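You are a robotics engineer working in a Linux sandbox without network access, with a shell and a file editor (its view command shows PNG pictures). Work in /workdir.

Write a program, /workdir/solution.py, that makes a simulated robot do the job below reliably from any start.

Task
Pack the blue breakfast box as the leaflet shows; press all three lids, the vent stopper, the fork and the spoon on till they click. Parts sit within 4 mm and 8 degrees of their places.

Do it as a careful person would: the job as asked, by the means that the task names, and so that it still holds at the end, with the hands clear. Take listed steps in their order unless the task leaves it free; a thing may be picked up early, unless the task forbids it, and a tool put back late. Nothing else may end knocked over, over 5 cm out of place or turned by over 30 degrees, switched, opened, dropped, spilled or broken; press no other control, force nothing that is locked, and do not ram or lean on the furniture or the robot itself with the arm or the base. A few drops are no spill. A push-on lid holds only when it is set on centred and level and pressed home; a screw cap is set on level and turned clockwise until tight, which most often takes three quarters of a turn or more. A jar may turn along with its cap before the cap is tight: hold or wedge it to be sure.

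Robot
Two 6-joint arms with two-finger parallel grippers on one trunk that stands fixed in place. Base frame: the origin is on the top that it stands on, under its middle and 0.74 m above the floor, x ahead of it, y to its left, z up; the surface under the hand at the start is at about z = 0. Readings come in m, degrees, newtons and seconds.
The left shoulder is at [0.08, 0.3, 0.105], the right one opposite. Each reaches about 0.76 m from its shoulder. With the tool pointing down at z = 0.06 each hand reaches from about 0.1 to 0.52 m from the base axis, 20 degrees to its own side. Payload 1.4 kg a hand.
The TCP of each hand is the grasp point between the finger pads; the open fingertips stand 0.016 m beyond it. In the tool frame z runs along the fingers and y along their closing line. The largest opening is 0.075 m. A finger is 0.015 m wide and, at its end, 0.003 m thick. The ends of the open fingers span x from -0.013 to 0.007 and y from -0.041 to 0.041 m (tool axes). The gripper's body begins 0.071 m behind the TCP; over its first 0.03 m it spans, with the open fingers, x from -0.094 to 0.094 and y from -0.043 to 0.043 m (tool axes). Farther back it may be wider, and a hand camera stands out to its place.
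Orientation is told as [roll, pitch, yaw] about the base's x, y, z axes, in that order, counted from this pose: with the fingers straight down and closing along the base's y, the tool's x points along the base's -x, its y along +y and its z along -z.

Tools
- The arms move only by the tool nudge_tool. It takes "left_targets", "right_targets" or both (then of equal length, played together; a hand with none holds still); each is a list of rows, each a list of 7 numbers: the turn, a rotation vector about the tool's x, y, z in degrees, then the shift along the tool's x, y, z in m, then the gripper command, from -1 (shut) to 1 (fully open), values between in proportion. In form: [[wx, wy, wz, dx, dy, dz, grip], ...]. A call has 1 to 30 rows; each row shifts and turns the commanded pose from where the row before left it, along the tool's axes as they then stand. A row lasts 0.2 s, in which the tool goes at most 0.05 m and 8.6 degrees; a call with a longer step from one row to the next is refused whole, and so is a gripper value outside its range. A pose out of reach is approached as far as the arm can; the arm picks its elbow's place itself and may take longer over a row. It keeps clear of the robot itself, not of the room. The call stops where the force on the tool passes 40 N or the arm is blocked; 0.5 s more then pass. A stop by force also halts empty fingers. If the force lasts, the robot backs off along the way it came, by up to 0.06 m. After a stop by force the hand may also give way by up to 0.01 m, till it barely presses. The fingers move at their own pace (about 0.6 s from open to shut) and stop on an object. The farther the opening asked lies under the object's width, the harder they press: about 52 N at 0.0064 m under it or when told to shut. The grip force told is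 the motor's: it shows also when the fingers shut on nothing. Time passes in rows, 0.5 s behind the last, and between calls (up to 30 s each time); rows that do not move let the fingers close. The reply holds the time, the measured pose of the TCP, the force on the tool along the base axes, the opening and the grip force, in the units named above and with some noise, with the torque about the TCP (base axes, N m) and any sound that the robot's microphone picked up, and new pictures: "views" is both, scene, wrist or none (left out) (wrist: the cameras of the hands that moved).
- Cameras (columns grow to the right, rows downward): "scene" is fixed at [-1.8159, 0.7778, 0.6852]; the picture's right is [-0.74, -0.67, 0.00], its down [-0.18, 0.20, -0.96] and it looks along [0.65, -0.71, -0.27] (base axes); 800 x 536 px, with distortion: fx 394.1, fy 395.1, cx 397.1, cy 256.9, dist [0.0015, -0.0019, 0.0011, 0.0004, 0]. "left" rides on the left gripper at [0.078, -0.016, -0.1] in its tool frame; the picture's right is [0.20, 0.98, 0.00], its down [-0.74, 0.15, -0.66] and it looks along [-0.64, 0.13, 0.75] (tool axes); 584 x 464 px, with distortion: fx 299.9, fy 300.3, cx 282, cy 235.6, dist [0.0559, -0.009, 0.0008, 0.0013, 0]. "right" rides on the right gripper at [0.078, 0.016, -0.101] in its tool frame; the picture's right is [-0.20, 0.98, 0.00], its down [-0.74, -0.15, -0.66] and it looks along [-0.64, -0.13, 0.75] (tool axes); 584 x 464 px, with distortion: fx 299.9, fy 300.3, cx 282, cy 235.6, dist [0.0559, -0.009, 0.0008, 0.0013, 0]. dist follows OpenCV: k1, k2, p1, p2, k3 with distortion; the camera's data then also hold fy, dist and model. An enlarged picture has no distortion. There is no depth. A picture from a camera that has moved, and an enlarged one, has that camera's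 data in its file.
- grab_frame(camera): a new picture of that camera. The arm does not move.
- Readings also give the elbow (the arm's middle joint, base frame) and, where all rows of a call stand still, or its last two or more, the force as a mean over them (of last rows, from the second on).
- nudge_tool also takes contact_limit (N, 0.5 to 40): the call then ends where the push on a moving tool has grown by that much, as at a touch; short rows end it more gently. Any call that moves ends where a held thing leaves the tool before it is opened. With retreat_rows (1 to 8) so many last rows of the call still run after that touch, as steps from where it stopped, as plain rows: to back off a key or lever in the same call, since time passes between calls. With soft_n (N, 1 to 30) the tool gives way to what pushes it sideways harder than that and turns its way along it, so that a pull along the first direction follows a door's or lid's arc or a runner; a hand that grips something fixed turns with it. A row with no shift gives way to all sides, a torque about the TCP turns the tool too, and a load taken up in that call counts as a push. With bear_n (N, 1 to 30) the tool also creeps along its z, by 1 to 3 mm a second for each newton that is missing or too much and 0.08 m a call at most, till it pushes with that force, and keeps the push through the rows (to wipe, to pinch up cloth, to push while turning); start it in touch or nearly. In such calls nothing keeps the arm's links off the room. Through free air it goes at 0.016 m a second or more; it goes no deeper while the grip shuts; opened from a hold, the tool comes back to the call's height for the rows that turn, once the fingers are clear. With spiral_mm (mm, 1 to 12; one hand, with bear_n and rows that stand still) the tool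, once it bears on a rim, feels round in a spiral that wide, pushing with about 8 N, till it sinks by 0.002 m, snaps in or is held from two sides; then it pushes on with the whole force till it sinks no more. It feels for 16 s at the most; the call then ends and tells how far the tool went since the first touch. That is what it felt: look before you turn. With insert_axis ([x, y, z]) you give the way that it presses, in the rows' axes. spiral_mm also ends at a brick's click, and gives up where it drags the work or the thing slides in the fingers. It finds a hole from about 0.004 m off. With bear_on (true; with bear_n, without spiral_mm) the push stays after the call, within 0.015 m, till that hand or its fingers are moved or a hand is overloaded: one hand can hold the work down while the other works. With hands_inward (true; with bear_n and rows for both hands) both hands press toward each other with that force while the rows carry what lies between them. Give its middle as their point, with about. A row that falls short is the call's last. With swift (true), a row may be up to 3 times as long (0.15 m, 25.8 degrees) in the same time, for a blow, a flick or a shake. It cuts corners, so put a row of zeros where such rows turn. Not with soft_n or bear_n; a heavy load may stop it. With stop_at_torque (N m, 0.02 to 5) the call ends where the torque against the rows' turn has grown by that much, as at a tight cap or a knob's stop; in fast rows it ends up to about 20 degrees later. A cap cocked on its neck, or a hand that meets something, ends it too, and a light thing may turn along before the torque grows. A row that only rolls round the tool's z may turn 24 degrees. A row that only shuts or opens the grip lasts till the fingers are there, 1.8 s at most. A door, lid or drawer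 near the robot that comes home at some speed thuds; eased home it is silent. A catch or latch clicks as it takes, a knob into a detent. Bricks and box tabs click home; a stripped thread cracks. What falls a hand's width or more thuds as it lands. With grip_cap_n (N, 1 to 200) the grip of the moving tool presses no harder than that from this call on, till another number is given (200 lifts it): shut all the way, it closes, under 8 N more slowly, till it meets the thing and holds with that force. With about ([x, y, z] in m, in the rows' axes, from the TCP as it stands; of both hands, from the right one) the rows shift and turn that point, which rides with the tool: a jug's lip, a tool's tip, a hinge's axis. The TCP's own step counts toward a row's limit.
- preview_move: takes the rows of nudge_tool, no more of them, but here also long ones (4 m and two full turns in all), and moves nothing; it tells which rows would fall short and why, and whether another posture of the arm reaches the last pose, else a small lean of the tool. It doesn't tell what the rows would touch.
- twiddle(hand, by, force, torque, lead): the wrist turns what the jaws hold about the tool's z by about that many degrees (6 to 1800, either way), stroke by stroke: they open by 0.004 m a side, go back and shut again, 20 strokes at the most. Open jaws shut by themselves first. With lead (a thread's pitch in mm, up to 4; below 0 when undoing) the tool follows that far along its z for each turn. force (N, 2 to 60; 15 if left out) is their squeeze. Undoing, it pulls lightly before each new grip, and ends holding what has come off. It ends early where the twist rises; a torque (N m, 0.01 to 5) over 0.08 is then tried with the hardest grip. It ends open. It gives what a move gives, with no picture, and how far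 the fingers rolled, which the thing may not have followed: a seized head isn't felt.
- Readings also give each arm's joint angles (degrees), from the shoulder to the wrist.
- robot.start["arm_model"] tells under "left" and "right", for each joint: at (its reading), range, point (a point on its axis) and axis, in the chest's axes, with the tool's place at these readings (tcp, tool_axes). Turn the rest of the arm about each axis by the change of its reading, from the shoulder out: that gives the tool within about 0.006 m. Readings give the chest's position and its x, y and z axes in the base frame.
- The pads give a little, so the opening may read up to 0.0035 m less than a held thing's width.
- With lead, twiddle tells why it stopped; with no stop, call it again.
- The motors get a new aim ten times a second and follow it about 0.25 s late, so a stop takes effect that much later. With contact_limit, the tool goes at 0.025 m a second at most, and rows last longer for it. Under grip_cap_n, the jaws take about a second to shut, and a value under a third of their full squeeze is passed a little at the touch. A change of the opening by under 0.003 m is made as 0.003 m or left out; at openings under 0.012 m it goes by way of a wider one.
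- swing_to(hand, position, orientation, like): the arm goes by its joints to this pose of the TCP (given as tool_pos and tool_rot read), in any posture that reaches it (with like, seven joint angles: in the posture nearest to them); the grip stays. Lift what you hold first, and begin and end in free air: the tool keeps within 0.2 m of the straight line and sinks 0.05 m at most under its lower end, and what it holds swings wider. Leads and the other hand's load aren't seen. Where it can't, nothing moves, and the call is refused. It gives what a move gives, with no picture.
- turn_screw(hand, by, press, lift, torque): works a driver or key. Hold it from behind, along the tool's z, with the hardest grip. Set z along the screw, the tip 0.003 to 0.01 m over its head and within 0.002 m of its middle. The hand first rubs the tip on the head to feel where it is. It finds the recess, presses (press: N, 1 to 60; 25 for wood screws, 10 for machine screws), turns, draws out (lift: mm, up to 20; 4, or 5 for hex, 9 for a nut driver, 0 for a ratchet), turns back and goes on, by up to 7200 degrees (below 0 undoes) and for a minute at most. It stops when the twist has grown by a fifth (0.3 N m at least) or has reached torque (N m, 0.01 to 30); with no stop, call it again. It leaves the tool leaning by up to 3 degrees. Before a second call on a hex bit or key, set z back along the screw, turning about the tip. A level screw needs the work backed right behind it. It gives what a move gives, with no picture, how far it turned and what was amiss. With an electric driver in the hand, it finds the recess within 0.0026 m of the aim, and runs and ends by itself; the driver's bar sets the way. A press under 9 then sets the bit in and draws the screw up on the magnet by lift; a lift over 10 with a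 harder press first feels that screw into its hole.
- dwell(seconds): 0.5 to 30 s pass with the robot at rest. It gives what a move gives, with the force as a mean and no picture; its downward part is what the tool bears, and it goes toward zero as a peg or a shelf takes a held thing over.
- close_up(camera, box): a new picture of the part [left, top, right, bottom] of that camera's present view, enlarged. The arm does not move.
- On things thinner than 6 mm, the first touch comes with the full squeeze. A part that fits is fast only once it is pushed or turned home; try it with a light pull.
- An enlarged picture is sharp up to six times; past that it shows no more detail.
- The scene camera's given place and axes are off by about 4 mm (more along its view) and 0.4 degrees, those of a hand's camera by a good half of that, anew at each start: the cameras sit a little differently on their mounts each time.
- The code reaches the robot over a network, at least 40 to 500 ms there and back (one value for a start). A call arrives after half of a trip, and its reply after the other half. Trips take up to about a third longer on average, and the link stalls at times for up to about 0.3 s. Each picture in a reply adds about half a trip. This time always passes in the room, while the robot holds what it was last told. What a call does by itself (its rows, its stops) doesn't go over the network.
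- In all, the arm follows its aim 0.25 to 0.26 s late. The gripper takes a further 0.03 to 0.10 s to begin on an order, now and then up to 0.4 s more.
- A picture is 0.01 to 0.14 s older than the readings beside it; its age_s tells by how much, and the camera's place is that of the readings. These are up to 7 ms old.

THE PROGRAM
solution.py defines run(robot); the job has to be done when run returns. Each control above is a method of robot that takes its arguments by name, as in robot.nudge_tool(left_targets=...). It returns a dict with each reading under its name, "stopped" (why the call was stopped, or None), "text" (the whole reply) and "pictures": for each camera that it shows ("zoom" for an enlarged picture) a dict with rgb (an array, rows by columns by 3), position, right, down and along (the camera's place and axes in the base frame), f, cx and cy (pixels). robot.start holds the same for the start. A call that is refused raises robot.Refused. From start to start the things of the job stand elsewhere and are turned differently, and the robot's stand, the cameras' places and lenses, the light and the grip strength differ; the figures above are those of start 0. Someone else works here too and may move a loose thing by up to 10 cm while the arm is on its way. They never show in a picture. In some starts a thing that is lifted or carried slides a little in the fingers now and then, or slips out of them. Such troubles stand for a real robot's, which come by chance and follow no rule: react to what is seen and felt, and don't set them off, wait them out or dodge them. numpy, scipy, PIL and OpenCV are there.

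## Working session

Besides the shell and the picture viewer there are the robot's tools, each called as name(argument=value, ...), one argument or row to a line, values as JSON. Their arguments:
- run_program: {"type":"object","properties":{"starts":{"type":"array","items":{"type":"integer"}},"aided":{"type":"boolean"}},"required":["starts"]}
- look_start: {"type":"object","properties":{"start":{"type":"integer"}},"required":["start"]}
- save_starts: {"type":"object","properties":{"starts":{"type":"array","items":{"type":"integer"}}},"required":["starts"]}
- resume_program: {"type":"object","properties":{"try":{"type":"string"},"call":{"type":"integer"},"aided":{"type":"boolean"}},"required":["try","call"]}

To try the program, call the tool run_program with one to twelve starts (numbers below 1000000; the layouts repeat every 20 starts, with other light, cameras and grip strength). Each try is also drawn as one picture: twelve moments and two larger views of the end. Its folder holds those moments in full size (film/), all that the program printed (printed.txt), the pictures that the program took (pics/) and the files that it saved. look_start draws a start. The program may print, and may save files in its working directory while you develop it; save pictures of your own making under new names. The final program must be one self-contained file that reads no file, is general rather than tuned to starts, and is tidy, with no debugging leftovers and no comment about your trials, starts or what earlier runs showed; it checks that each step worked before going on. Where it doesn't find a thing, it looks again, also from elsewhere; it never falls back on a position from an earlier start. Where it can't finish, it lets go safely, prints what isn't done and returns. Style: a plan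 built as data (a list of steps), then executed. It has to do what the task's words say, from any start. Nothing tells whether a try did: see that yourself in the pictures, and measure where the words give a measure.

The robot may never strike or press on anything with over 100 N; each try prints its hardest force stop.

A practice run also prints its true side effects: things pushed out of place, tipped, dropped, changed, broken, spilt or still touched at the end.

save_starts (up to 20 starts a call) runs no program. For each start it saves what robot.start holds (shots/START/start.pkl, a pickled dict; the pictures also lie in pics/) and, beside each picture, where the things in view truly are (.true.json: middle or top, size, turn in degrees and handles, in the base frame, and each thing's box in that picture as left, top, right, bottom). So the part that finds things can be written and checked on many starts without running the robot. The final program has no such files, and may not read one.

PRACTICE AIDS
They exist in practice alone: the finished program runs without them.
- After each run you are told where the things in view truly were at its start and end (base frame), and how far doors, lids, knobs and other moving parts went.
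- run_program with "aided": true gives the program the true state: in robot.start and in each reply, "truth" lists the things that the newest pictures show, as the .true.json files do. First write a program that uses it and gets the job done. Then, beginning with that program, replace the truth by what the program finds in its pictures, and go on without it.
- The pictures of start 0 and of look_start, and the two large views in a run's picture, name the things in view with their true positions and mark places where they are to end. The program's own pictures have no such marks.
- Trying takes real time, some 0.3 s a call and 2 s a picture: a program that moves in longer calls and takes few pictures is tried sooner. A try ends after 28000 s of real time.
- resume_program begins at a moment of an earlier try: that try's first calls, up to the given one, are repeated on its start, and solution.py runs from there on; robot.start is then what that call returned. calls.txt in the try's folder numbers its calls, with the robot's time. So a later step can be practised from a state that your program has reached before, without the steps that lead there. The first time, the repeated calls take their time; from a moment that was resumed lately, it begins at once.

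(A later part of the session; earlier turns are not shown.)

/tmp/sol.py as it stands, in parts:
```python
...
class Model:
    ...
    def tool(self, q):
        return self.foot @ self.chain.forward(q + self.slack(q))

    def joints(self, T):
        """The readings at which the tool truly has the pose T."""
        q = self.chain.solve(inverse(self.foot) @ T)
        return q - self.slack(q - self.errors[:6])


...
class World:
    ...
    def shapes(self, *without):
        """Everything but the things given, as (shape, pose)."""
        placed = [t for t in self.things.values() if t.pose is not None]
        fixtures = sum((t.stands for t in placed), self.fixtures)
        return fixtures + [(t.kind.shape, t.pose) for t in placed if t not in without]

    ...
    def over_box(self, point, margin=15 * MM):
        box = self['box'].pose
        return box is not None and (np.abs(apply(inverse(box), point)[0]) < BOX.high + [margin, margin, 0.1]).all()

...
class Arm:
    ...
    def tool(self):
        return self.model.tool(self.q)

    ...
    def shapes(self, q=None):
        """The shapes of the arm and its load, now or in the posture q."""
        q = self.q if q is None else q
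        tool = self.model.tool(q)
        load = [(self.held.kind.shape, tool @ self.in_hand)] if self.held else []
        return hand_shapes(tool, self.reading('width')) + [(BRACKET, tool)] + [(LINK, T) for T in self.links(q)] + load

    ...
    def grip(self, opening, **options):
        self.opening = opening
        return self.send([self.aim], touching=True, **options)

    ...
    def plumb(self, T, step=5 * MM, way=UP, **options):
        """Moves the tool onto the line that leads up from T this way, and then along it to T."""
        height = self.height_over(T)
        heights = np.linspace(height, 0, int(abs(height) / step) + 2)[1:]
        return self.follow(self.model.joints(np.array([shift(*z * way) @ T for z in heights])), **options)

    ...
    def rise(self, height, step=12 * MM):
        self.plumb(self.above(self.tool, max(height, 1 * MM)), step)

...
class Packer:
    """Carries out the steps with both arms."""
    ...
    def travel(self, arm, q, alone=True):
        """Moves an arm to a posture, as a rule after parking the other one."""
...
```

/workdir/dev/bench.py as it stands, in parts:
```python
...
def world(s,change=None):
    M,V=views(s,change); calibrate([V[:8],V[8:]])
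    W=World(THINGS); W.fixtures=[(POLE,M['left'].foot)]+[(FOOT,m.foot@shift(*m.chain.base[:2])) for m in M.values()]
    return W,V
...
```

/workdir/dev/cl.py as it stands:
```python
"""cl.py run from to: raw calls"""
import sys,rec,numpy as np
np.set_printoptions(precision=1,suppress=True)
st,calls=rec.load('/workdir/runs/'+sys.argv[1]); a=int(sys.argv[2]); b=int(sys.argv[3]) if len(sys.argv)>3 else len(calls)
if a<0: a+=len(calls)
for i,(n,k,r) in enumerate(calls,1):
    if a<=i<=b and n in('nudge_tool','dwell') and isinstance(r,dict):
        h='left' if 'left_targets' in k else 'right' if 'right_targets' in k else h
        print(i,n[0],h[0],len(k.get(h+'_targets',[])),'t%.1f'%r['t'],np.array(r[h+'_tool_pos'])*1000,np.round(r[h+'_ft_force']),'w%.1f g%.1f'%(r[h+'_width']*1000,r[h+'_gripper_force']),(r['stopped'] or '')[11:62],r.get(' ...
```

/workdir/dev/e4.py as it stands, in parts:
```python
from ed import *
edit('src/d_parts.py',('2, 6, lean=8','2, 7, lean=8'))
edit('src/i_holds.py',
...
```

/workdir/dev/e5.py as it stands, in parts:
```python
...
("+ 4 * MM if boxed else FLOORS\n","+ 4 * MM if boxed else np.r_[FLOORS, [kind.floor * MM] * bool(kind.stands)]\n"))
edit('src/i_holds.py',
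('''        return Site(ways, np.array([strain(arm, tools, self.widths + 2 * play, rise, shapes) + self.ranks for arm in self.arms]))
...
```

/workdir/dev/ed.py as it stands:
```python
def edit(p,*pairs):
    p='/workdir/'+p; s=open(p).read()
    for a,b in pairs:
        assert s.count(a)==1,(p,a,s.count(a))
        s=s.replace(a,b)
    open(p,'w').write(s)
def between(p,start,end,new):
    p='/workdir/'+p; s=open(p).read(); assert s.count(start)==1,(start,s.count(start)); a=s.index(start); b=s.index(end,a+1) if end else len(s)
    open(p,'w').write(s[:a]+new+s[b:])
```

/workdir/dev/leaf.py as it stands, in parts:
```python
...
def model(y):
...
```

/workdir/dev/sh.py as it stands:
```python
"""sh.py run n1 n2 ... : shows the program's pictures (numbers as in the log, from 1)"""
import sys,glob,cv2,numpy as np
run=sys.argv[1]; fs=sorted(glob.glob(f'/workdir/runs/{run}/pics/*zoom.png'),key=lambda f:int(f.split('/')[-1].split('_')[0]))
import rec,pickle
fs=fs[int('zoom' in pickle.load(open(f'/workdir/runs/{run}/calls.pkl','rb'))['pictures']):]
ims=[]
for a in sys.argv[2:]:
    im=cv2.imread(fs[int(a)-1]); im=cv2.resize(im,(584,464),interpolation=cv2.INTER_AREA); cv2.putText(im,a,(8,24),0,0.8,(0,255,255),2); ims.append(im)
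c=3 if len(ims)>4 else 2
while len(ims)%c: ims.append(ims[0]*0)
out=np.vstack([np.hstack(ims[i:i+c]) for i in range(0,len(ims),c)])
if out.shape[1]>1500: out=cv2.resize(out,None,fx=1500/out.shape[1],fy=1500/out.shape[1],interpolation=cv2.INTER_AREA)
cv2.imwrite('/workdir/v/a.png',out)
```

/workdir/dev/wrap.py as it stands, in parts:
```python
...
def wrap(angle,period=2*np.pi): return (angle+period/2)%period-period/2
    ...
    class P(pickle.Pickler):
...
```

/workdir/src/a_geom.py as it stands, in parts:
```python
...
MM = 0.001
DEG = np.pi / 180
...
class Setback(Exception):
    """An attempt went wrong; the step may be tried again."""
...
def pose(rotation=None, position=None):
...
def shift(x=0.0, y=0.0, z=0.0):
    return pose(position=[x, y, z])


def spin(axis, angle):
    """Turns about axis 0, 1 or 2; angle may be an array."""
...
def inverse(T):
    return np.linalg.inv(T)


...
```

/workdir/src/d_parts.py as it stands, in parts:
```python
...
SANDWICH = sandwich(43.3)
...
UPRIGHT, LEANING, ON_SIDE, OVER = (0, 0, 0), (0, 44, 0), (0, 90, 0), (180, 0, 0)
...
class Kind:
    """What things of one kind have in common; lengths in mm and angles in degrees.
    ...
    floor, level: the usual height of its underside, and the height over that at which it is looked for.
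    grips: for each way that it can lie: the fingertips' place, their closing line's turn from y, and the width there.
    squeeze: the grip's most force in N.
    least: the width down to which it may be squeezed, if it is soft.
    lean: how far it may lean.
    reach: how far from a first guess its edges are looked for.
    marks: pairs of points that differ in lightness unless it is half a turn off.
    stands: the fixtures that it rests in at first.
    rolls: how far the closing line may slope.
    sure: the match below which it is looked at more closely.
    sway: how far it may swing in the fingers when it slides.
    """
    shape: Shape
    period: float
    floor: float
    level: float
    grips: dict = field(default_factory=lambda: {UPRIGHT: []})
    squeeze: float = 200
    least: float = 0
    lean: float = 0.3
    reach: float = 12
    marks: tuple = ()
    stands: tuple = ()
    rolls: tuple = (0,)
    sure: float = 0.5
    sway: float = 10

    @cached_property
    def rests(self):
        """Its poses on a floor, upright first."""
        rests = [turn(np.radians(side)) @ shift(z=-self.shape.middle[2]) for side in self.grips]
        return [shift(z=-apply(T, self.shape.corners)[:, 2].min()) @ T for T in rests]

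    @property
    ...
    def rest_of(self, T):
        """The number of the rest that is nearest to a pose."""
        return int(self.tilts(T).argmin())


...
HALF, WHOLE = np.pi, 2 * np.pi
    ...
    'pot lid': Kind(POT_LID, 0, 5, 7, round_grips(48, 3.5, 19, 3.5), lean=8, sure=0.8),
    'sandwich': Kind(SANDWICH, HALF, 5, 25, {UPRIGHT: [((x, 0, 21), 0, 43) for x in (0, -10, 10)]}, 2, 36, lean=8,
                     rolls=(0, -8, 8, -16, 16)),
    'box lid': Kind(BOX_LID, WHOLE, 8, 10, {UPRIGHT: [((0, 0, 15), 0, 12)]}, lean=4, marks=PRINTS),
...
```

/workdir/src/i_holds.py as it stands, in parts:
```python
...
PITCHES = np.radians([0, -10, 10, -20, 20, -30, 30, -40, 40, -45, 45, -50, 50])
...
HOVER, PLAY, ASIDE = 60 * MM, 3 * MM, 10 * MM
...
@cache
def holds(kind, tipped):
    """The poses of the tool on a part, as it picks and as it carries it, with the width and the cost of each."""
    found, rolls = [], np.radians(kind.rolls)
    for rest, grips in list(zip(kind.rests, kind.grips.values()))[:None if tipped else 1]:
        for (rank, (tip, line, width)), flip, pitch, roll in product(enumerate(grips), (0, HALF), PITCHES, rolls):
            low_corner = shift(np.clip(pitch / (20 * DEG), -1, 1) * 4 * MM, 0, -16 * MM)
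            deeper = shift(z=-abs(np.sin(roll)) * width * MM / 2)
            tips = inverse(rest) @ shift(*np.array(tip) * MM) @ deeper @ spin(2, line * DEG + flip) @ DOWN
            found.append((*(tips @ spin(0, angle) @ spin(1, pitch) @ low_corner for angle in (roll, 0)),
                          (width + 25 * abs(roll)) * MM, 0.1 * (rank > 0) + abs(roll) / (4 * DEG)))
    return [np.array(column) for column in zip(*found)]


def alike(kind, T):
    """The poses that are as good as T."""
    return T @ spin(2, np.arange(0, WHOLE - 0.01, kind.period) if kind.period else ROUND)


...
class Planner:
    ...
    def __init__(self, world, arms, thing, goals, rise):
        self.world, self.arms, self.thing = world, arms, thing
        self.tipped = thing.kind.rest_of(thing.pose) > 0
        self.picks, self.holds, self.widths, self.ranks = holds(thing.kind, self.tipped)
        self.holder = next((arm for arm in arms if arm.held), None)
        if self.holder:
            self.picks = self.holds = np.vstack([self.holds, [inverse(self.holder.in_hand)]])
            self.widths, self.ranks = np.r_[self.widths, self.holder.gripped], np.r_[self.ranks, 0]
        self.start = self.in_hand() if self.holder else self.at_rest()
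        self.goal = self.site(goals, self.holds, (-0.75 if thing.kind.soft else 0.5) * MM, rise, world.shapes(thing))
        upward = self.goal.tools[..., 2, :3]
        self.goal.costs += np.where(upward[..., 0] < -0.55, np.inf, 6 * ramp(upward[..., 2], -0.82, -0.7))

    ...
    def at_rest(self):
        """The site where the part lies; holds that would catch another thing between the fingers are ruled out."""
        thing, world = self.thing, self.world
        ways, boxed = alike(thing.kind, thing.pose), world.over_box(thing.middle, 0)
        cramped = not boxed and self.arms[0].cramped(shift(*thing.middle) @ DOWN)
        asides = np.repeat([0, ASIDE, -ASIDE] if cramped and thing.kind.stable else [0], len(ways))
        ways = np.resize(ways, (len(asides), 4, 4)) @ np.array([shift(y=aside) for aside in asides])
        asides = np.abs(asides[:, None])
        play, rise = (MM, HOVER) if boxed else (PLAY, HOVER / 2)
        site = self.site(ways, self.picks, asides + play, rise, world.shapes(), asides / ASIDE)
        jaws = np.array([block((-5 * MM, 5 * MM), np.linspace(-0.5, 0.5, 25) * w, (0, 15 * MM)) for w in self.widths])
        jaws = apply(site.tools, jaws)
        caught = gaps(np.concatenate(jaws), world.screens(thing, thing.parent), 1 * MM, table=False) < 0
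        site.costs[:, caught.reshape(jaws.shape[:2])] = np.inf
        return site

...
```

```bash
cd /workdir; ./py cl.py 146_start261 26 32; ./py sh.py 146_start261 7 8 9 13
```

```text
26 n l 20 t662.6 [443.  306.7  64.4] [-4. -0. -1.] w38.1 g4.0  
27 n l 4 t664.0 [443.9 306.3 109.4] [-2. -0. -3.] w38.1 g3.8  
28 n l 30 t670.8 [341.3 139.9 126.1] [ 3. -1.  1.] w38.1 g4.1  
29 n l 19 t676.0 [297.4  48.1 113.9] [ 1. -0.  1.] w36.6 g0.1 row 19 (left hand): the held thing left the tool; t 
30 n l 12 t680.8 [297.7  48.3 113.9] [-0.  0.  0.] w0.0 g42.9  
31 n l 5 t682.4 [297.7  48.8 167.8] [-3.  4. -3.] w36.0 g0.0  
```

View /workdir/v/a.png

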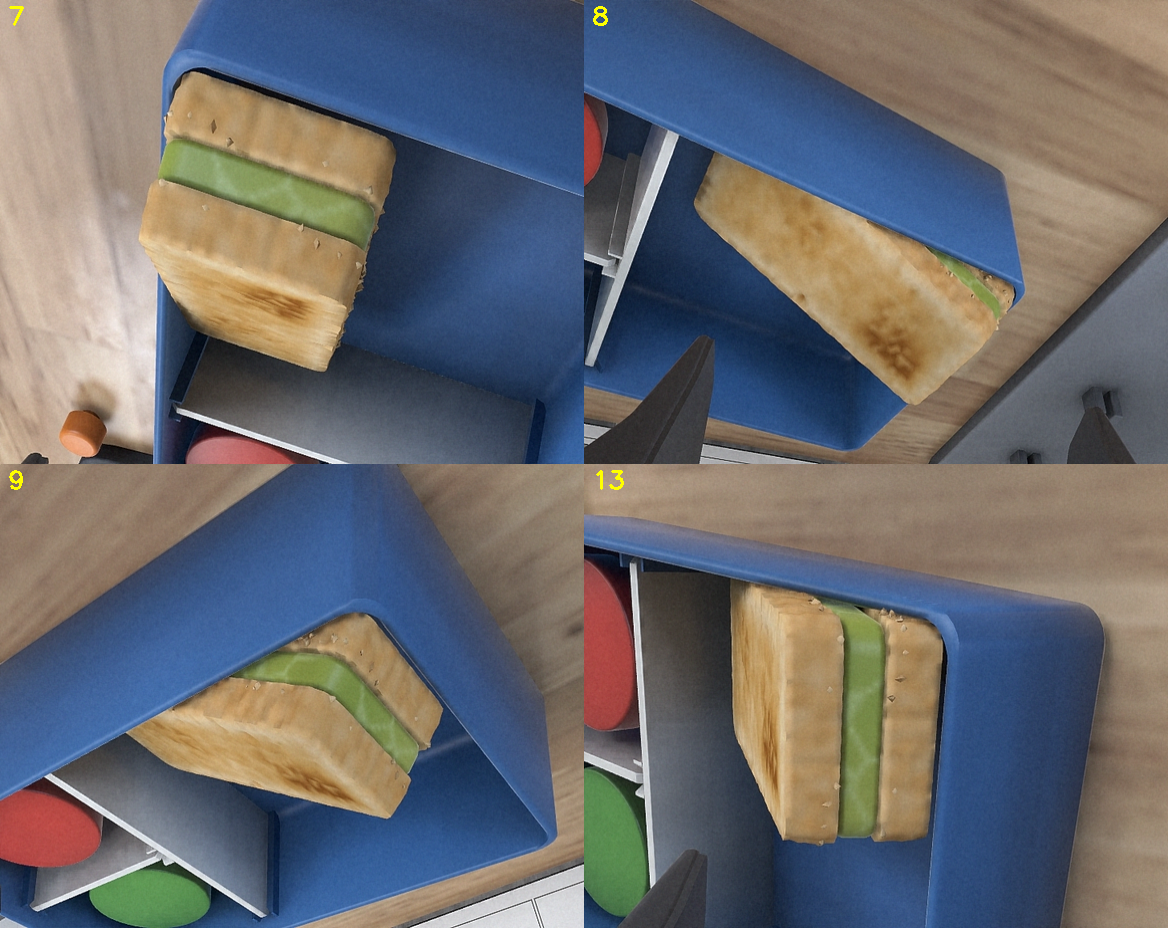

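```bash
cd /workdir; sed -n 46,100p dev/wrap.py; cat src/g_world.py
```

```text
            out+=' true(%.1f %.1f %.1f %.0f t%.0f)'%(*p,wrap(a['yaw']-b['yaw'],90) if per else 0,a['tilt'])
        return out
    def note(*w): print('#%d/%d'%(robot.n,robot.npic),*map(fmt,w),file=f,flush=True)
    S.note=note; send=S.Arm.send
    def logged(arm,rows,**o):
        r=send(arm,rows,**o); R=arm.reply; extra={k:v for k,v in R.items() if k not in('text','pictures','stopped','t','truth','stops so far') and not k.startswith(('left_','right_','chest','stopped in')) and 'joints allow' not in k and 'head pan' not in k}
        print('   .%d %s n%d'%(robot.n,arm.hand[0],len(rows)),' '.join('%s=%s'%(k[:4],v) for k,v in o.items() if k not in('touching','insert_axis')),np.array(arm.reading('tool_pos'))*1000,'F',np.array(arm.reading('ft_force')).round(),'w%.1f g%.0f'%(arm.reading('width')*1000,arm.reading('gripper_force')),(r or '').replace('stopped in ','').replace('the force on the tool ','')[:70],str(extra or '')[:300],file=f,flush=True)
        return r
    S.Arm.send=logged
    do=S.Packer.do
    def saved(packer,step):
        note('STEP',step.part)
        if states: dump(S,(packer,S.PLAN.index(step)),robot,'state_%d.pkl'%robot.n)
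        return do(packer,step)
    S.Packer.do=saved
def run(robot):
    S=build.load(); open('source.py','w').write(build.source()); robot=rec.Rec(robot); f=open('log.txt','w'); hook(S,robot,f)
    try:
        if robot.start['t']>1:
            def off(l):
                r=next(c[2] for c in rec.load('/workdir/runs/'+l[0])[1][:int(l[1])][::-1] if c[0]=='nudge_tool'); return sum(np.abs(np.subtract(r[k],robot.start[k])).sum() for k in ('left_tool_pos','right_tool_pos'))+abs(r['t']-robot.start['t'])*1e-3
            l=min((l.split() for l in open('/workdir/dev/resume.txt') if l.strip()),key=off); print(l,file=f)
            packer,i=undump(S,robot,'/workdir/runs/%s/state_%s.pkl'%(l[0],l[1]))
            if not hasattr(packer.world,'clutter'):
                W=packer.world; unknown=W.table*(1-W.bare)*(sum(S.footprint(*item) for item in W.shapes())==0); W.clutter=cv2.dilate(cv2.morphologyEx(unknown.astype(np.float32),cv2.MORPH_OPEN,np.ones((15,15))),np.ones((9,9)))
            S.PLAN[:]=S.PLAN[i:i+int(l[2])]; packer.survey=lambda:None
            S.Packer.__new__=staticmethod(lambda *a:packer); S.Packer.__init__=lambda *a:None; S.Packer.survey=lambda s:None; del packer.survey
        S.run(robot)
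    except Exception: traceback.print_exc(file=f); f.flush(); print(traceback.format_exc()[-300:])


# ------------------------------------------------------------- finding things

CELL = 3 * MM
CORNER, CELLS = np.array([-0.09, -0.75]), (270, 500)
FLOORS = np.array([0, 10]) * MM
CLUTTER = 50 * MM


@dataclass(eq=False)
class Thing:
    """A thing on the table. It is lost if it has to be looked for, and doubtful if it needs a closer look."""
    name: str
    kind: Kind
    colour: str
    pose: np.ndarray = None
    parent: 'Thing' = None
    seat: np.ndarray = None
    lost: bool = False
    doubtful: bool = True
    taken: bool = False

    @property
    def root(self):
        return self.parent.root if self.parent else self

    @property
    def base(self):
        """The large thing that this is, or that it sits in."""
        return self if self.kind.shape.radius > 0.1 else self.parent.base

    @property
    def middle(self):
        return apply(self.pose, self.kind.shape.middle)[0]

    @property
    def stands(self):
        """The fixtures that it rests in, until it is first taken."""
        return [(shape, self.pose @ T) for shape, T in self.kind.stands if not self.taken]

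    def join(self, parent, seat):
        """Makes it a part of the parent; its seat is kept in the frame of the large thing that this sits in."""
        self.parent, self.seat = parent, seat if parent is parent.base else parent.seat @ seat


def plan_map(views, colour, z, screens=()):
    """How well the views agree that the colour is at height z, for each cell of the table."""
    total, weights = np.zeros((2, *CELLS[::-1]), np.float32)
    rows, columns = np.ogrid[:CELLS[1], :CELLS[0]]
    for view in views:
        to_rays = inverse(view.camera)[:3] @ [[CELL, 0, CORNER[0]], [0, CELL, CORNER[1]], [0, 0, z], [0, 0, 1]]
        to_pixels = np.array([[view.f, 0, view.centre[0]], [0, view.f, view.centre[1]], [0, 0, 1]]) @ to_rays
        free = np.ones(view.size[::-1], np.float32)
        for shape, T in view.hand() + list(screens):
            for solid in shape.solids:
                cv2.fillConvexPoly(free, cv2.convexHull(view.pixels(apply(T, solid)).astype(np.int32)), 0)
        like, free = (cv2.warpPerspective(image, to_pixels, CELLS, flags=cv2.INTER_LINEAR | cv2.WARP_INVERSE_MAP)
                      for image in (cv2.blur(view.mask(colour), (3, 3)), cv2.erode(free, np.ones((7, 7)))))
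        depth = to_rays[2, 0] * columns + to_rays[2, 1] * rows + to_rays[2, 2]
        away = np.hypot(columns * CELL + CORNER[0] - view.eye[0], rows * CELL + CORNER[1] - view.eye[1])
        weight = free * (depth > 0.02) / (1 + (away / 0.3) ** 4)
        total += like * weight
        weights += weight
    return total / (weights + 0.05)


def footprint(shape, T, corner=CORNER, size=CELLS):
    """The cells that a shape covers."""
    image = np.zeros(size[::-1], np.float32)
    for solid in [shape.corners] if shape is BOX else shape.solids:
        outline = np.round((apply(T, solid)[:, :2] - corner) / CELL * 16).astype(np.int32)
        cv2.fillConvexPoly(image, cv2.convexHull(outline), 1, shift=4)
    return image


def cells(points):
    """The rows and columns of the cells under the points."""
    index = ((points[..., :2] - CORNER) / CELL).astype(int).clip(0, np.array(CELLS) - 1)
    return index[..., 1], index[..., 0]


def headroom(relief, points):
    """For each set of points, its least height over the relief."""
    return (points[..., 2] - relief[cells(points)]).min(-1)


def seeds(votes, shape, period, count):
    """The poses at which the shape's footprint fits the votes best."""
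    size = int(shape.radius / CELL) + 7
    yaws = np.linspace(-period / 2, period / 2, int(period * shape.radius / (8 * MM)) + 1, endpoint=False)
    best, best_yaw = np.zeros((2, *votes.shape), np.float32)
    for yaw in yaws:
        inside = footprint(shape, spin(2, yaw), -size * CELL, (2 * size + 1,) * 2)
        around = cv2.dilate(inside, np.ones((9, 9))) - cv2.dilate(inside, np.ones((3, 3)))
        pattern = inside / inside.sum() - 0.7 * around / around.sum()
        score = cv2.filter2D(votes, -1, pattern, borderType=cv2.BORDER_CONSTANT)
        best_yaw[score > best] = yaw
        best = np.maximum(best, score)
    found, top = [], best.max()
    while len(found) < count and best.max() > max(0.12, top / 3):
        row, column = np.unravel_index(best.argmax(), best.shape)
        found.append(shift(*CORNER + CELL * np.array([column, row])) @ spin(2, best_yaw[row, column]))
        cv2.circle(best, (int(column), int(row)), max(size // 2, 8), 0, -1)
    return found


def nearest(views, point, count=5):
    """The views that show the point from closest by."""
    shown = [v for v in views if v.shows(point[None], [(PALM, v.tool)])[0] and norm(v.eye - point) < 0.55]
    return sorted(shown, key=lambda v: norm(v.eye - point) / v.f)[:count]


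def contrast(views, kind, T):
    """How much the pairs of marks differ in lightness; on a thin plate they show from one side only."""
    total, screens = 0, [] if kind.stable else [(kind.shape, T)]
    for view, pairs in product(views, kind.marks):
        points = apply(T, pairs)
        shown = view.shows(points.reshape(-1, 3), view.hand() + screens, -0.5 * MM).reshape(-1, 2).all(1)
        light = np.log(view.sample(view.rgb, points).sum(2, dtype=float) + 30)
        total += abs(shown @ (light[:, 0] - light[:, 1])) * view.f / norm(view.eye - points[0, 0])
    return total


def merit(guess, demand=0.7):
    """A match counts for less where little of the shape was seen."""
    return guess.match * guess.seen / (guess.seen + demand * guess.shape.radius)


class World:
    """The things on the table and where they are thought to be."""

    def __init__(self, things):
        self.things = {name: Thing(name, KINDS[kind], colour) for name, kind, colour in things}
        self.fixtures = []
        self.table, self.bare, self.clutter = np.zeros((3, *CELLS[::-1]), np.float32)

    def __getitem__(self, name):
        return self.things[name]

    def shapes(self, *without):
        """Everything but the things given, as (shape, pose)."""
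        placed = [t for t in self.things.values() if t.pose is not None]
        fixtures = sum((t.stands for t in placed), self.fixtures)
        return fixtures + [(t.kind.shape, t.pose) for t in placed if t not in without]

    def take(self, thing):
        """Parts a thing from what it rests in."""
        self.fixtures += thing.stands
        thing.taken, thing.parent = True, None

    def family(self, thing):
        """The thing and all that is packed together with it."""
        return [other for other in self.things.values() if other.root is thing.root]

    def move(self, thing, T):
        """Gives a thing a new pose and carries its family along."""
        for other in self.family(thing):
            if other is not thing:
                other.pose = T @ inverse(thing.pose) @ other.pose
        thing.pose = T

    def over_box(self, point, margin=15 * MM):
        box = self['box'].pose
        return box is not None and (np.abs(apply(inverse(box), point)[0]) < BOX.high + [margin, margin, 0.1]).all()

    def tint(self, thing, T):
        """The colour to look for at the pose T; the box's light takes the yellow out of toast."""
        return 'warm' if thing.colour == 'toast' and self.over_box(T[:3, 3]) else thing.colour

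    def screens(self, *without):
        """The shapes that may hide something."""
        return [(shape, T) for shape, T in self.shapes(*without) if shape not in (BOARD, FOOT, HOLDER, RAIL)]

    def boards(self):
        """The cells that the boards cover."""
        return sum((footprint(*item) for item in self.shapes() if item[0] is BOARD), np.zeros_like(self.table)) > 0

    def survey(self, views):
        """Maps the table and looks for all things, the large ones first."""
        wooden = (plan_map(views, 'wood', 0) > 0.7).astype(np.uint8)
        self.bare = cv2.morphologyEx(wooden, cv2.MORPH_OPEN, np.ones((9, 9)))
        self.table = cv2.fillConvexPoly(np.zeros_like(self.table), cv2.convexHull(cv2.findNonZero(self.bare)), 1)
        self.table = cv2.erode(self.table, np.ones((11, 11)))
        for large, small in ((1, 0.25), (0.25, 0.1), (0.1, 0.04), (0.04, 0)):
            self.search([t for t in self.things.values() if large > t.kind.shape.radius > small], views)
        for thing in self.things.values():
            thing.lost = thing.pose is None and thing.kind.shape not in (BOARD, LEAFLET)
        unknown = self.table * (1 - self.bare) * (sum(footprint(*item) for item in self.shapes()) == 0)
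        self.clutter = cv2.dilate(cv2.morphologyEx(unknown, cv2.MORPH_OPEN, np.ones((15, 15))), np.ones((9, 9)))

    def search(self, things, views, refuted=()):
        """Looks all over the views, except at the refuted points, for the things; gives those that were found."""
        lost = [other for thing in things for other in self.family(thing)]
        tried = {key: [g for g in self.candidates(thing, views, lost)
                       if merit(g, 4) > 0.2 and all(norm(g.middle - point) > 15 * MM for point in refuted)]
                 for key, thing in {(t.kind, t.colour): t for t in things}.items()}
        found = []
        for colour in sorted({t.colour for t in things}):
            rivals = [t for t in things if t.colour == colour]
            choices = [{t: g for t, g in zip(rivals, guesses) if g}
                       for guesses in product(*(tried[t.kind, colour] + [None] for t in rivals))]
            choices = [c for c in choices if not any(a.covers(b.middle) for a, b in permutations(c.values(), 2))]
            for thing, guess in max(choices, key=lambda c: sum(merit(g, 4) ** 2 for g in c.values())).items():
                self.move(thing, self.way_round(thing, guess.pose, views))
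                found.append(thing)
        for thing in found:
            guess = self.measure(thing, views, thing.pose, 3 * MM, self.family(thing))
            guess = guess if thing.parent else self.settle(thing, views, guess)
            self.move(thing, guess.pose)
            thing.doubtful = thing.kind.portable and (guess.match < thing.kind.sure or lean_of(thing.pose) > 30 * DEG)
            note('search', thing.name, thing.pose[:3, 3] * 1000, lean_of(thing.pose) / DEG, guess)
        return found

    def way_round(self, thing, T, views):
        """T or T half a turn round, whichever the thing's marks speak for."""
        ways = [T, T @ spin(2, HALF)] if thing.kind.marks else [T]
        if len(self.family(thing)) > 1:
            return max(ways, key=lambda T: T[:3, 0] @ thing.pose[:3, 0])
        near = nearest(views, apply(T, thing.kind.shape.middle)[0], 8)
        return max(ways, key=lambda T: contrast(near, thing.kind, T))

    def candidates(self, thing, views, lost):
        """Fits a thing at each place where its colour shows and no other thing accounts for that."""
        kind = thing.kind
        floor = thing.pose[2, 3] if thing.parent else kind.floor * MM
        prints = [(shape, T) for shape, T in self.shapes(*lost) if shape is LEAFLET]
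        colour = thing.colour if kind.stable else 'ridge'
        votes = plan_map(views, colour, floor + kind.level * MM, prints) * self.table
        if kind.stands and not thing.lost:
            votes *= self.boards()
        for other in self.things.values():
            if other not in lost and other.pose is not None and other.kind.shape is not BOARD:
                if other.colour == thing.colour or other.kind.shape is LEAFLET:
                    votes *= 1 - cv2.dilate(footprint(other.kind.shape, other.pose), np.ones((5, 5)))
        places = seeds(votes, kind.shape, min(kind.period, HALF), 6 if kind.stable else 10)
        if kind.period == WHOLE and not kind.marks:
            places += [T @ spin(2, HALF) for T in places]
        return [self.measure(thing, views, shift(z=floor) @ T, kind.reach * MM, lost) for T in places]

    def measure(self, thing, views, T, reach, without):
        """Fits a thing to the views, beginning at the pose T."""
        kind = thing.kind
        guess = Guess(kind.shape, self.tint(thing, T), T, doubt(kind.lean, 10, 20, 1 + min(kind.lean * 2, 5)))
        return self.fitted(guess, views, reach, without)

    def fitted(self, guess, views, reach, without):
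        """Fits a guess to the nearest views, of which those that were not calibrated may give a little."""
        near = [copy(view) for view in (views if guess.shape.radius > 0.2 else nearest(views, guess.middle))]
        fit(near, [guess], self.screens(*without), reach, [view for view in near if not view.calibrated])
        return guess

    def orient(self, thing, views):
        """Fits a thing to close views in each way that it may lie; gives the best fit."""
        kind, starts = thing.kind, [thing.pose]
        unsure = [t for t in self.things.values() if t is thing or t.doubtful and t.kind.portable]
        if not kind.stable:
            starts += [thing.pose @ shift(y=y * MM) for y in range(-180, 181, 8)]
        elif not kind.period:
            starts += [shift(*thing.middle) @ spin(2, yaw) @ pose(rest[:3, :3]) @ shift(*-kind.shape.middle)
                       for rest in kind.rests for yaw in np.arange(0, kind.period_at(rest) or 0.1, 45 * DEG)]
        else:
            starts += [thing.pose @ shift(x * MM) @ spin(2, yaw) for x in (-15, 15) for yaw in (0, HALF)]
        guesses = [self.measure(thing, views, T, kind.reach * MM, unsure) for T in starts]
        guesses = [max(same, key=merit) for rest in range(len(kind.rests))
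                   if (same := [g for g in guesses if kind.rest_of(g.pose) == rest])]
        guesses = [self.settle(thing, views, self.measure(thing, views, g.pose, 3 * MM, unsure)) for g in guesses]
        note('orient', thing.name, *[w for g in guesses for w in (lean_of(g.pose) / DEG, g)])
        return max(guesses, key=lambda g: g.seen * (g.match - 0.4) * (1.1 if kind.rest_of(g.pose) == 0 else 1))

    def settle(self, thing, views, guess):
        """The guess laid flat on the nearest floor, if that fits the views about as well."""
        kind, shape = thing.kind, thing.kind.shape
        rest = kind.rests[kind.rest_of(guess.pose)]
        axis = 0 if abs(rest[2, 2]) > 0.9 else 2
        T = spin(2, yaw_of(guess.pose[:, axis:]) - yaw_of(rest[:, axis:])) @ rest
        offset = guess.middle - apply(T, shape.middle)[0]
        boxed = shape.radius < 0.1 and self.over_box(guess.middle, 0)
        floors = self['box'].pose[2:3, 3] + 4 * MM if boxed else np.r_[FLOORS, [kind.floor * MM] * bool(kind.stands)]
        likely = FLOORS[int(self.boards()[cells(guess.middle)])]
        offset[2] = floors[np.argmin(np.abs(floors - offset[2]) - 5 * MM * (floors == likely))]
        flat = Guess(shape, guess.colour, shift(*offset) @ T, doubt(0.05, 5, 5, 0.3))
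        self.fitted(flat, views, 5 * MM, [thing])
        return flat if flat.match > guess.match - 0.04 and shape.radius < 0.2 else guess

    def relief(self, thing):
        """The height of what stands on each cell of the table, but for the thing."""
        known = [footprint(shape, T) * apply(T, shape.corners)[:, 2].max() for shape, T in self.shapes(thing)]
        return np.max(known + [self.clutter * CLUTTER], axis=0)

    def spots(self, thing, rest):
        """Poses in which a thing could be laid on a free, flat piece of the table or a board."""
        shape, size = thing.kind.shape, int(thing.kind.shape.radius / CELL) + 8
        boards = self.boards()
        free = sum(footprint(*item) for item in self.shapes(thing) if item[0] is not BOARD) == 0
        found = []
        for T in spin(2, np.arange(0, thing.kind.period_at(rest) or 0.1, 30 * DEG)) @ rest:
            room = cv2.dilate(footprint(shape, T, -size * CELL, (2 * size + 1,) * 2), np.ones((9, 9))).astype(np.uint8)
            for floor, flat in zip(FLOORS, (~boards & (self.bare > 0), boards)):
                fits = cv2.erode((flat & free).astype(np.uint8), room)[::8, ::8]
                found += [shift(*CORNER + 8 * CELL * cell, floor) @ T for cell in np.argwhere(fits.T)]
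        return np.array(found).reshape(-1, 4, 4)
```

```bash
cd /workdir && ./py - <<'EOF'
from ed import *
edit('src/i_holds.py',
("def holds(kind, tipped):","def holds(kind, tipped, boxed):"),
("""    found, rolls = [], np.radians(kind.rolls)
""","""    found = []
    slants = [(roll * DEG, 0) for roll in kind.rolls] + [(np.sign(y) * 12 * DEG, y * MM) for y in kind.wedges * boxed]
"""),
("""        for (rank, (tip, line, width)), flip, pitch, roll in product(enumerate(grips), (0, HALF), PITCHES, rolls):
""","""        for (rank, grip), flip, pitch, (roll, wedge) in product(enumerate(grips), (0, HALF), PITCHES, slants):
            tip, line, width = grip
"""),
("""            found.append((*(tips @ spin(0, angle) @ spin(1, pitch) @ low_corner for angle in (roll, 0)),
                          (width + 25 * abs(roll)) * MM, 0.1 * (rank > 0) + abs(roll) / (4 * DEG)))
""","""            cost = 0.1 * (rank > 0) + 2 * (rank > 2) + abs(roll) / (4 * DEG) + abs(wedge) / (2 * MM)
            found.append((*(tips @ T @ spin(1, pitch) @ low_corner for T in (shift(y=wedge) @ spin(0, roll), shift())),
                          (width + 25 * abs(roll)) * MM, cost))
"""),
("""        self.tipped = thing.kind.rest_of(thing.pose) > 0
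""","""        self.tipped, self.boxed = thing.kind.rest_of(thing.pose) > 0, bool(world.over_box(thing.middle, 0))
"""),
("holds(thing.kind, self.tipped)","holds(thing.kind, self.tipped, self.boxed)"),
("""        ways, boxed = alike(thing.kind, thing.pose), world.over_box(thing.middle, 0)
        cramped = not boxed and""","""        ways = alike(thing.kind, thing.pose)
        cramped = not self.boxed and"""),
("(MM, HOVER) if boxed else","(MM, HOVER) if self.boxed else"),
("asides + play, rise, world.shapes(), asides / ASIDE)","asides + play, rise, shapes, asides / ASIDE)"),
("""        site = self.site(ways, self.picks,""","""        shapes = world.shapes(thing) if thing.kind.soft else world.shapes()
        site = self.site(ways, self.picks,"""))
edit('src/d_parts.py',
("    rolls: how far the closing line may slope.\n","    rolls: how far the closing line may slope.\n    wedges: how far a finger that comes down along the box's wall may push it aside.\n"),
("    rolls: tuple = (0,)\n","    rolls: tuple = (0,)\n    wedges: tuple = ()\n"),
("""    'sandwich': Kind(SANDWICH, HALF, 5, 25, {UPRIGHT: [((x, 0, 21), 0, 43) for x in (0, -10, 10)]}, 2, 36, lean=8,
                     rolls=(0, -8, 8, -16, 16)),""","""    'sandwich': Kind(SANDWICH, HALF, 5, 25, {UPRIGHT: [((x, 0, 21), 0, 43) for x in (0, -10, 10, -25, 25)]}, 2, 36,
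                     lean=8, rolls=(0, -8, 8, -16, 16), wedges=(-3.5, 3.5, -7, 7)),"""))
edit('dev/wrap.py',
("""            S.PLAN[:]=S.PLAN[i:i+int(l[2])]""","""            if len(l)>3: inject(S,l[3:])
            S.PLAN[:]=S.PLAN[i:i+int(l[2])]"""),
("def run(robot):","""def inject(S,drops):
    \"\"\"part:x,y,z,yaw,pitch,roll : lets the part go there, relative to its seat.\"\"\"
    drops=[(d.split(':')[0].replace('_',' '),np.array(d.split(':')[1].split(','),float)) for d in drops]; put=S.Packer.put
    def dropping(p,carry,step):
        d=next((d for d in drops if d[0]==step.part),None)
        if d is None: return put(p,carry,step)
        drops.pop([e is d for e in drops].index(True)); arm=carry.arm; x,y,z,yaw,pitch,roll=d[1]; P=p.world[step.into].pose@step.pose
        T=P@S.shift(x*S.MM,y*S.MM,z*S.MM)@S.spin(2,yaw*S.DEG)@S.spin(1,pitch*S.DEG)@S.spin(0,roll*S.DEG)@S.inverse(P)@carry.seat@S.inverse(arm.in_hand)
        p.travel(arm,arm.model.joints(S.shift(z=max(0,step.clear+15-z)*S.MM)@T)); arm.plumb(T)
        thing=arm.held; thing.pose=arm.tool@arm.in_hand; arm.held=None; arm.grip(arm.gripped+0.004); thing.lost=True; arm.rise(S.HOVER); raise S.Setback('DROPPED on purpose')
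    S.Packer.put=dropping
def run(robot):"""))
EOF
grep -n "^def shift" -A6 src/a_geom.py; printf "144_start261 312 2\n" > dev/resume.txt
```

```text
52:def shift(x=0.0, y=0.0, z=0.0):
53-    return pose(position=[x, y, z])
54-
55-
56-def spin(axis, angle):
57-    """Turns about axis 0, 1 or 2; angle may be an array."""
58-    angle = np.asarray(angle, float)
```

resume_program(
  try="144_start261",
  call=312,
)

```text
start 261: the program ran to its end; ended at 915 s after 151 calls; force stops 0; side effects: none; picture: runs/147_start261/film.png
truly, at the start (base frame, m): blue breakfast box middle [0.326, 0.015, 0.028], turned -97.0 degrees; long divider middle [0.404, 0.228, 0.033], turned -90.0 degrees; green dip pot middle [0.24, 0.146, 0.021], turned -1.0 degrees; red dip pot middle [0.234, 0.395, 0.028], turned -90.0 degrees; toasted sandwich middle [0.159, 0.455, 0.016], turned -91.0 degrees; toasted sandwich middle [0.519, 0.322, 0.021], turned -109.0 degrees; green pot lid middle [0.314, 0.31, 0.015], turned -90.0 degrees; red pot lid middle [0.144, 0.194, 0.005], turned 165.0 degrees; box lid middle [0.404, -0.225, 0.026], turned -90.0 degrees; orange fork middle [0.234, -0.209, 0.023], turned -90.0 degrees; orange spoon middle [0.294, -0.208, 0.023], turned -90.0 degrees; grey packing board middle [0.344, 0.335, 0.013], turned -90.0 degrees; black packing board middle [0.344, -0.255, 0.009], turned -90.0 degrees; napkin middle [0.326, -0.52, 0.024], its own corners [[0.333, -0.535, 0.001], [0.389, -0.601, 0.005], [0.402, -0.529, 0.031], [0.207, -0.433, 0.003]], 23% lying open; leaflet middle [0.596, 0.04, 0.133], turned -90.0 degrees
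truly, at the end (base frame, m): blue breakfast box middle [0.327, 0.014, 0.028], turned -97.0 degrees; long divider middle [0.324, -0.008, 0.027], turned -97.0 degrees; short divider middle [0.32, -0.043, 0.027], turned -97.0 degrees; green dip pot middle [0.35, -0.047, 0.022], turned -116.0 degrees; red dip pot middle [0.29, -0.039, 0.022], turned -112.0 degrees; toasted sandwich middle [0.359, 0.049, 0.02], turned 83.0 degrees; toasted sandwich middle [0.304, 0.055, 0.02], turned 83.0 degrees; green pot lid middle [0.35, -0.047, 0.037], turned -171.0 degrees; red pot lid middle [0.29, -0.039, 0.037], turned 157.0 degrees; box lid middle [0.404, -0.225, 0.026], turned -90.0 degrees; orange vent stopper middle [0.204, -0.087, 0.009], turned 105.0 degrees; orange fork middle [0.234, -0.208, 0.023], turned -90.0 degrees; orange spoon middle [0.294, -0.208, 0.023], turned -90.0 degrees; napkin middle [0.326, -0.52, 0.024], its own corners [[0.333, -0.535, 0.001], [0.389, -0.601, 0.005], [0.402, -0.529, 0.031], [0.207, -0.433, 0.003]], 23% lying open; grey packing board middle [0.344, 0.335, 0.013], turned -90.0 degrees; black packing board middle [0.344, -0.255, 0.009], turned -90.0 degrees
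```

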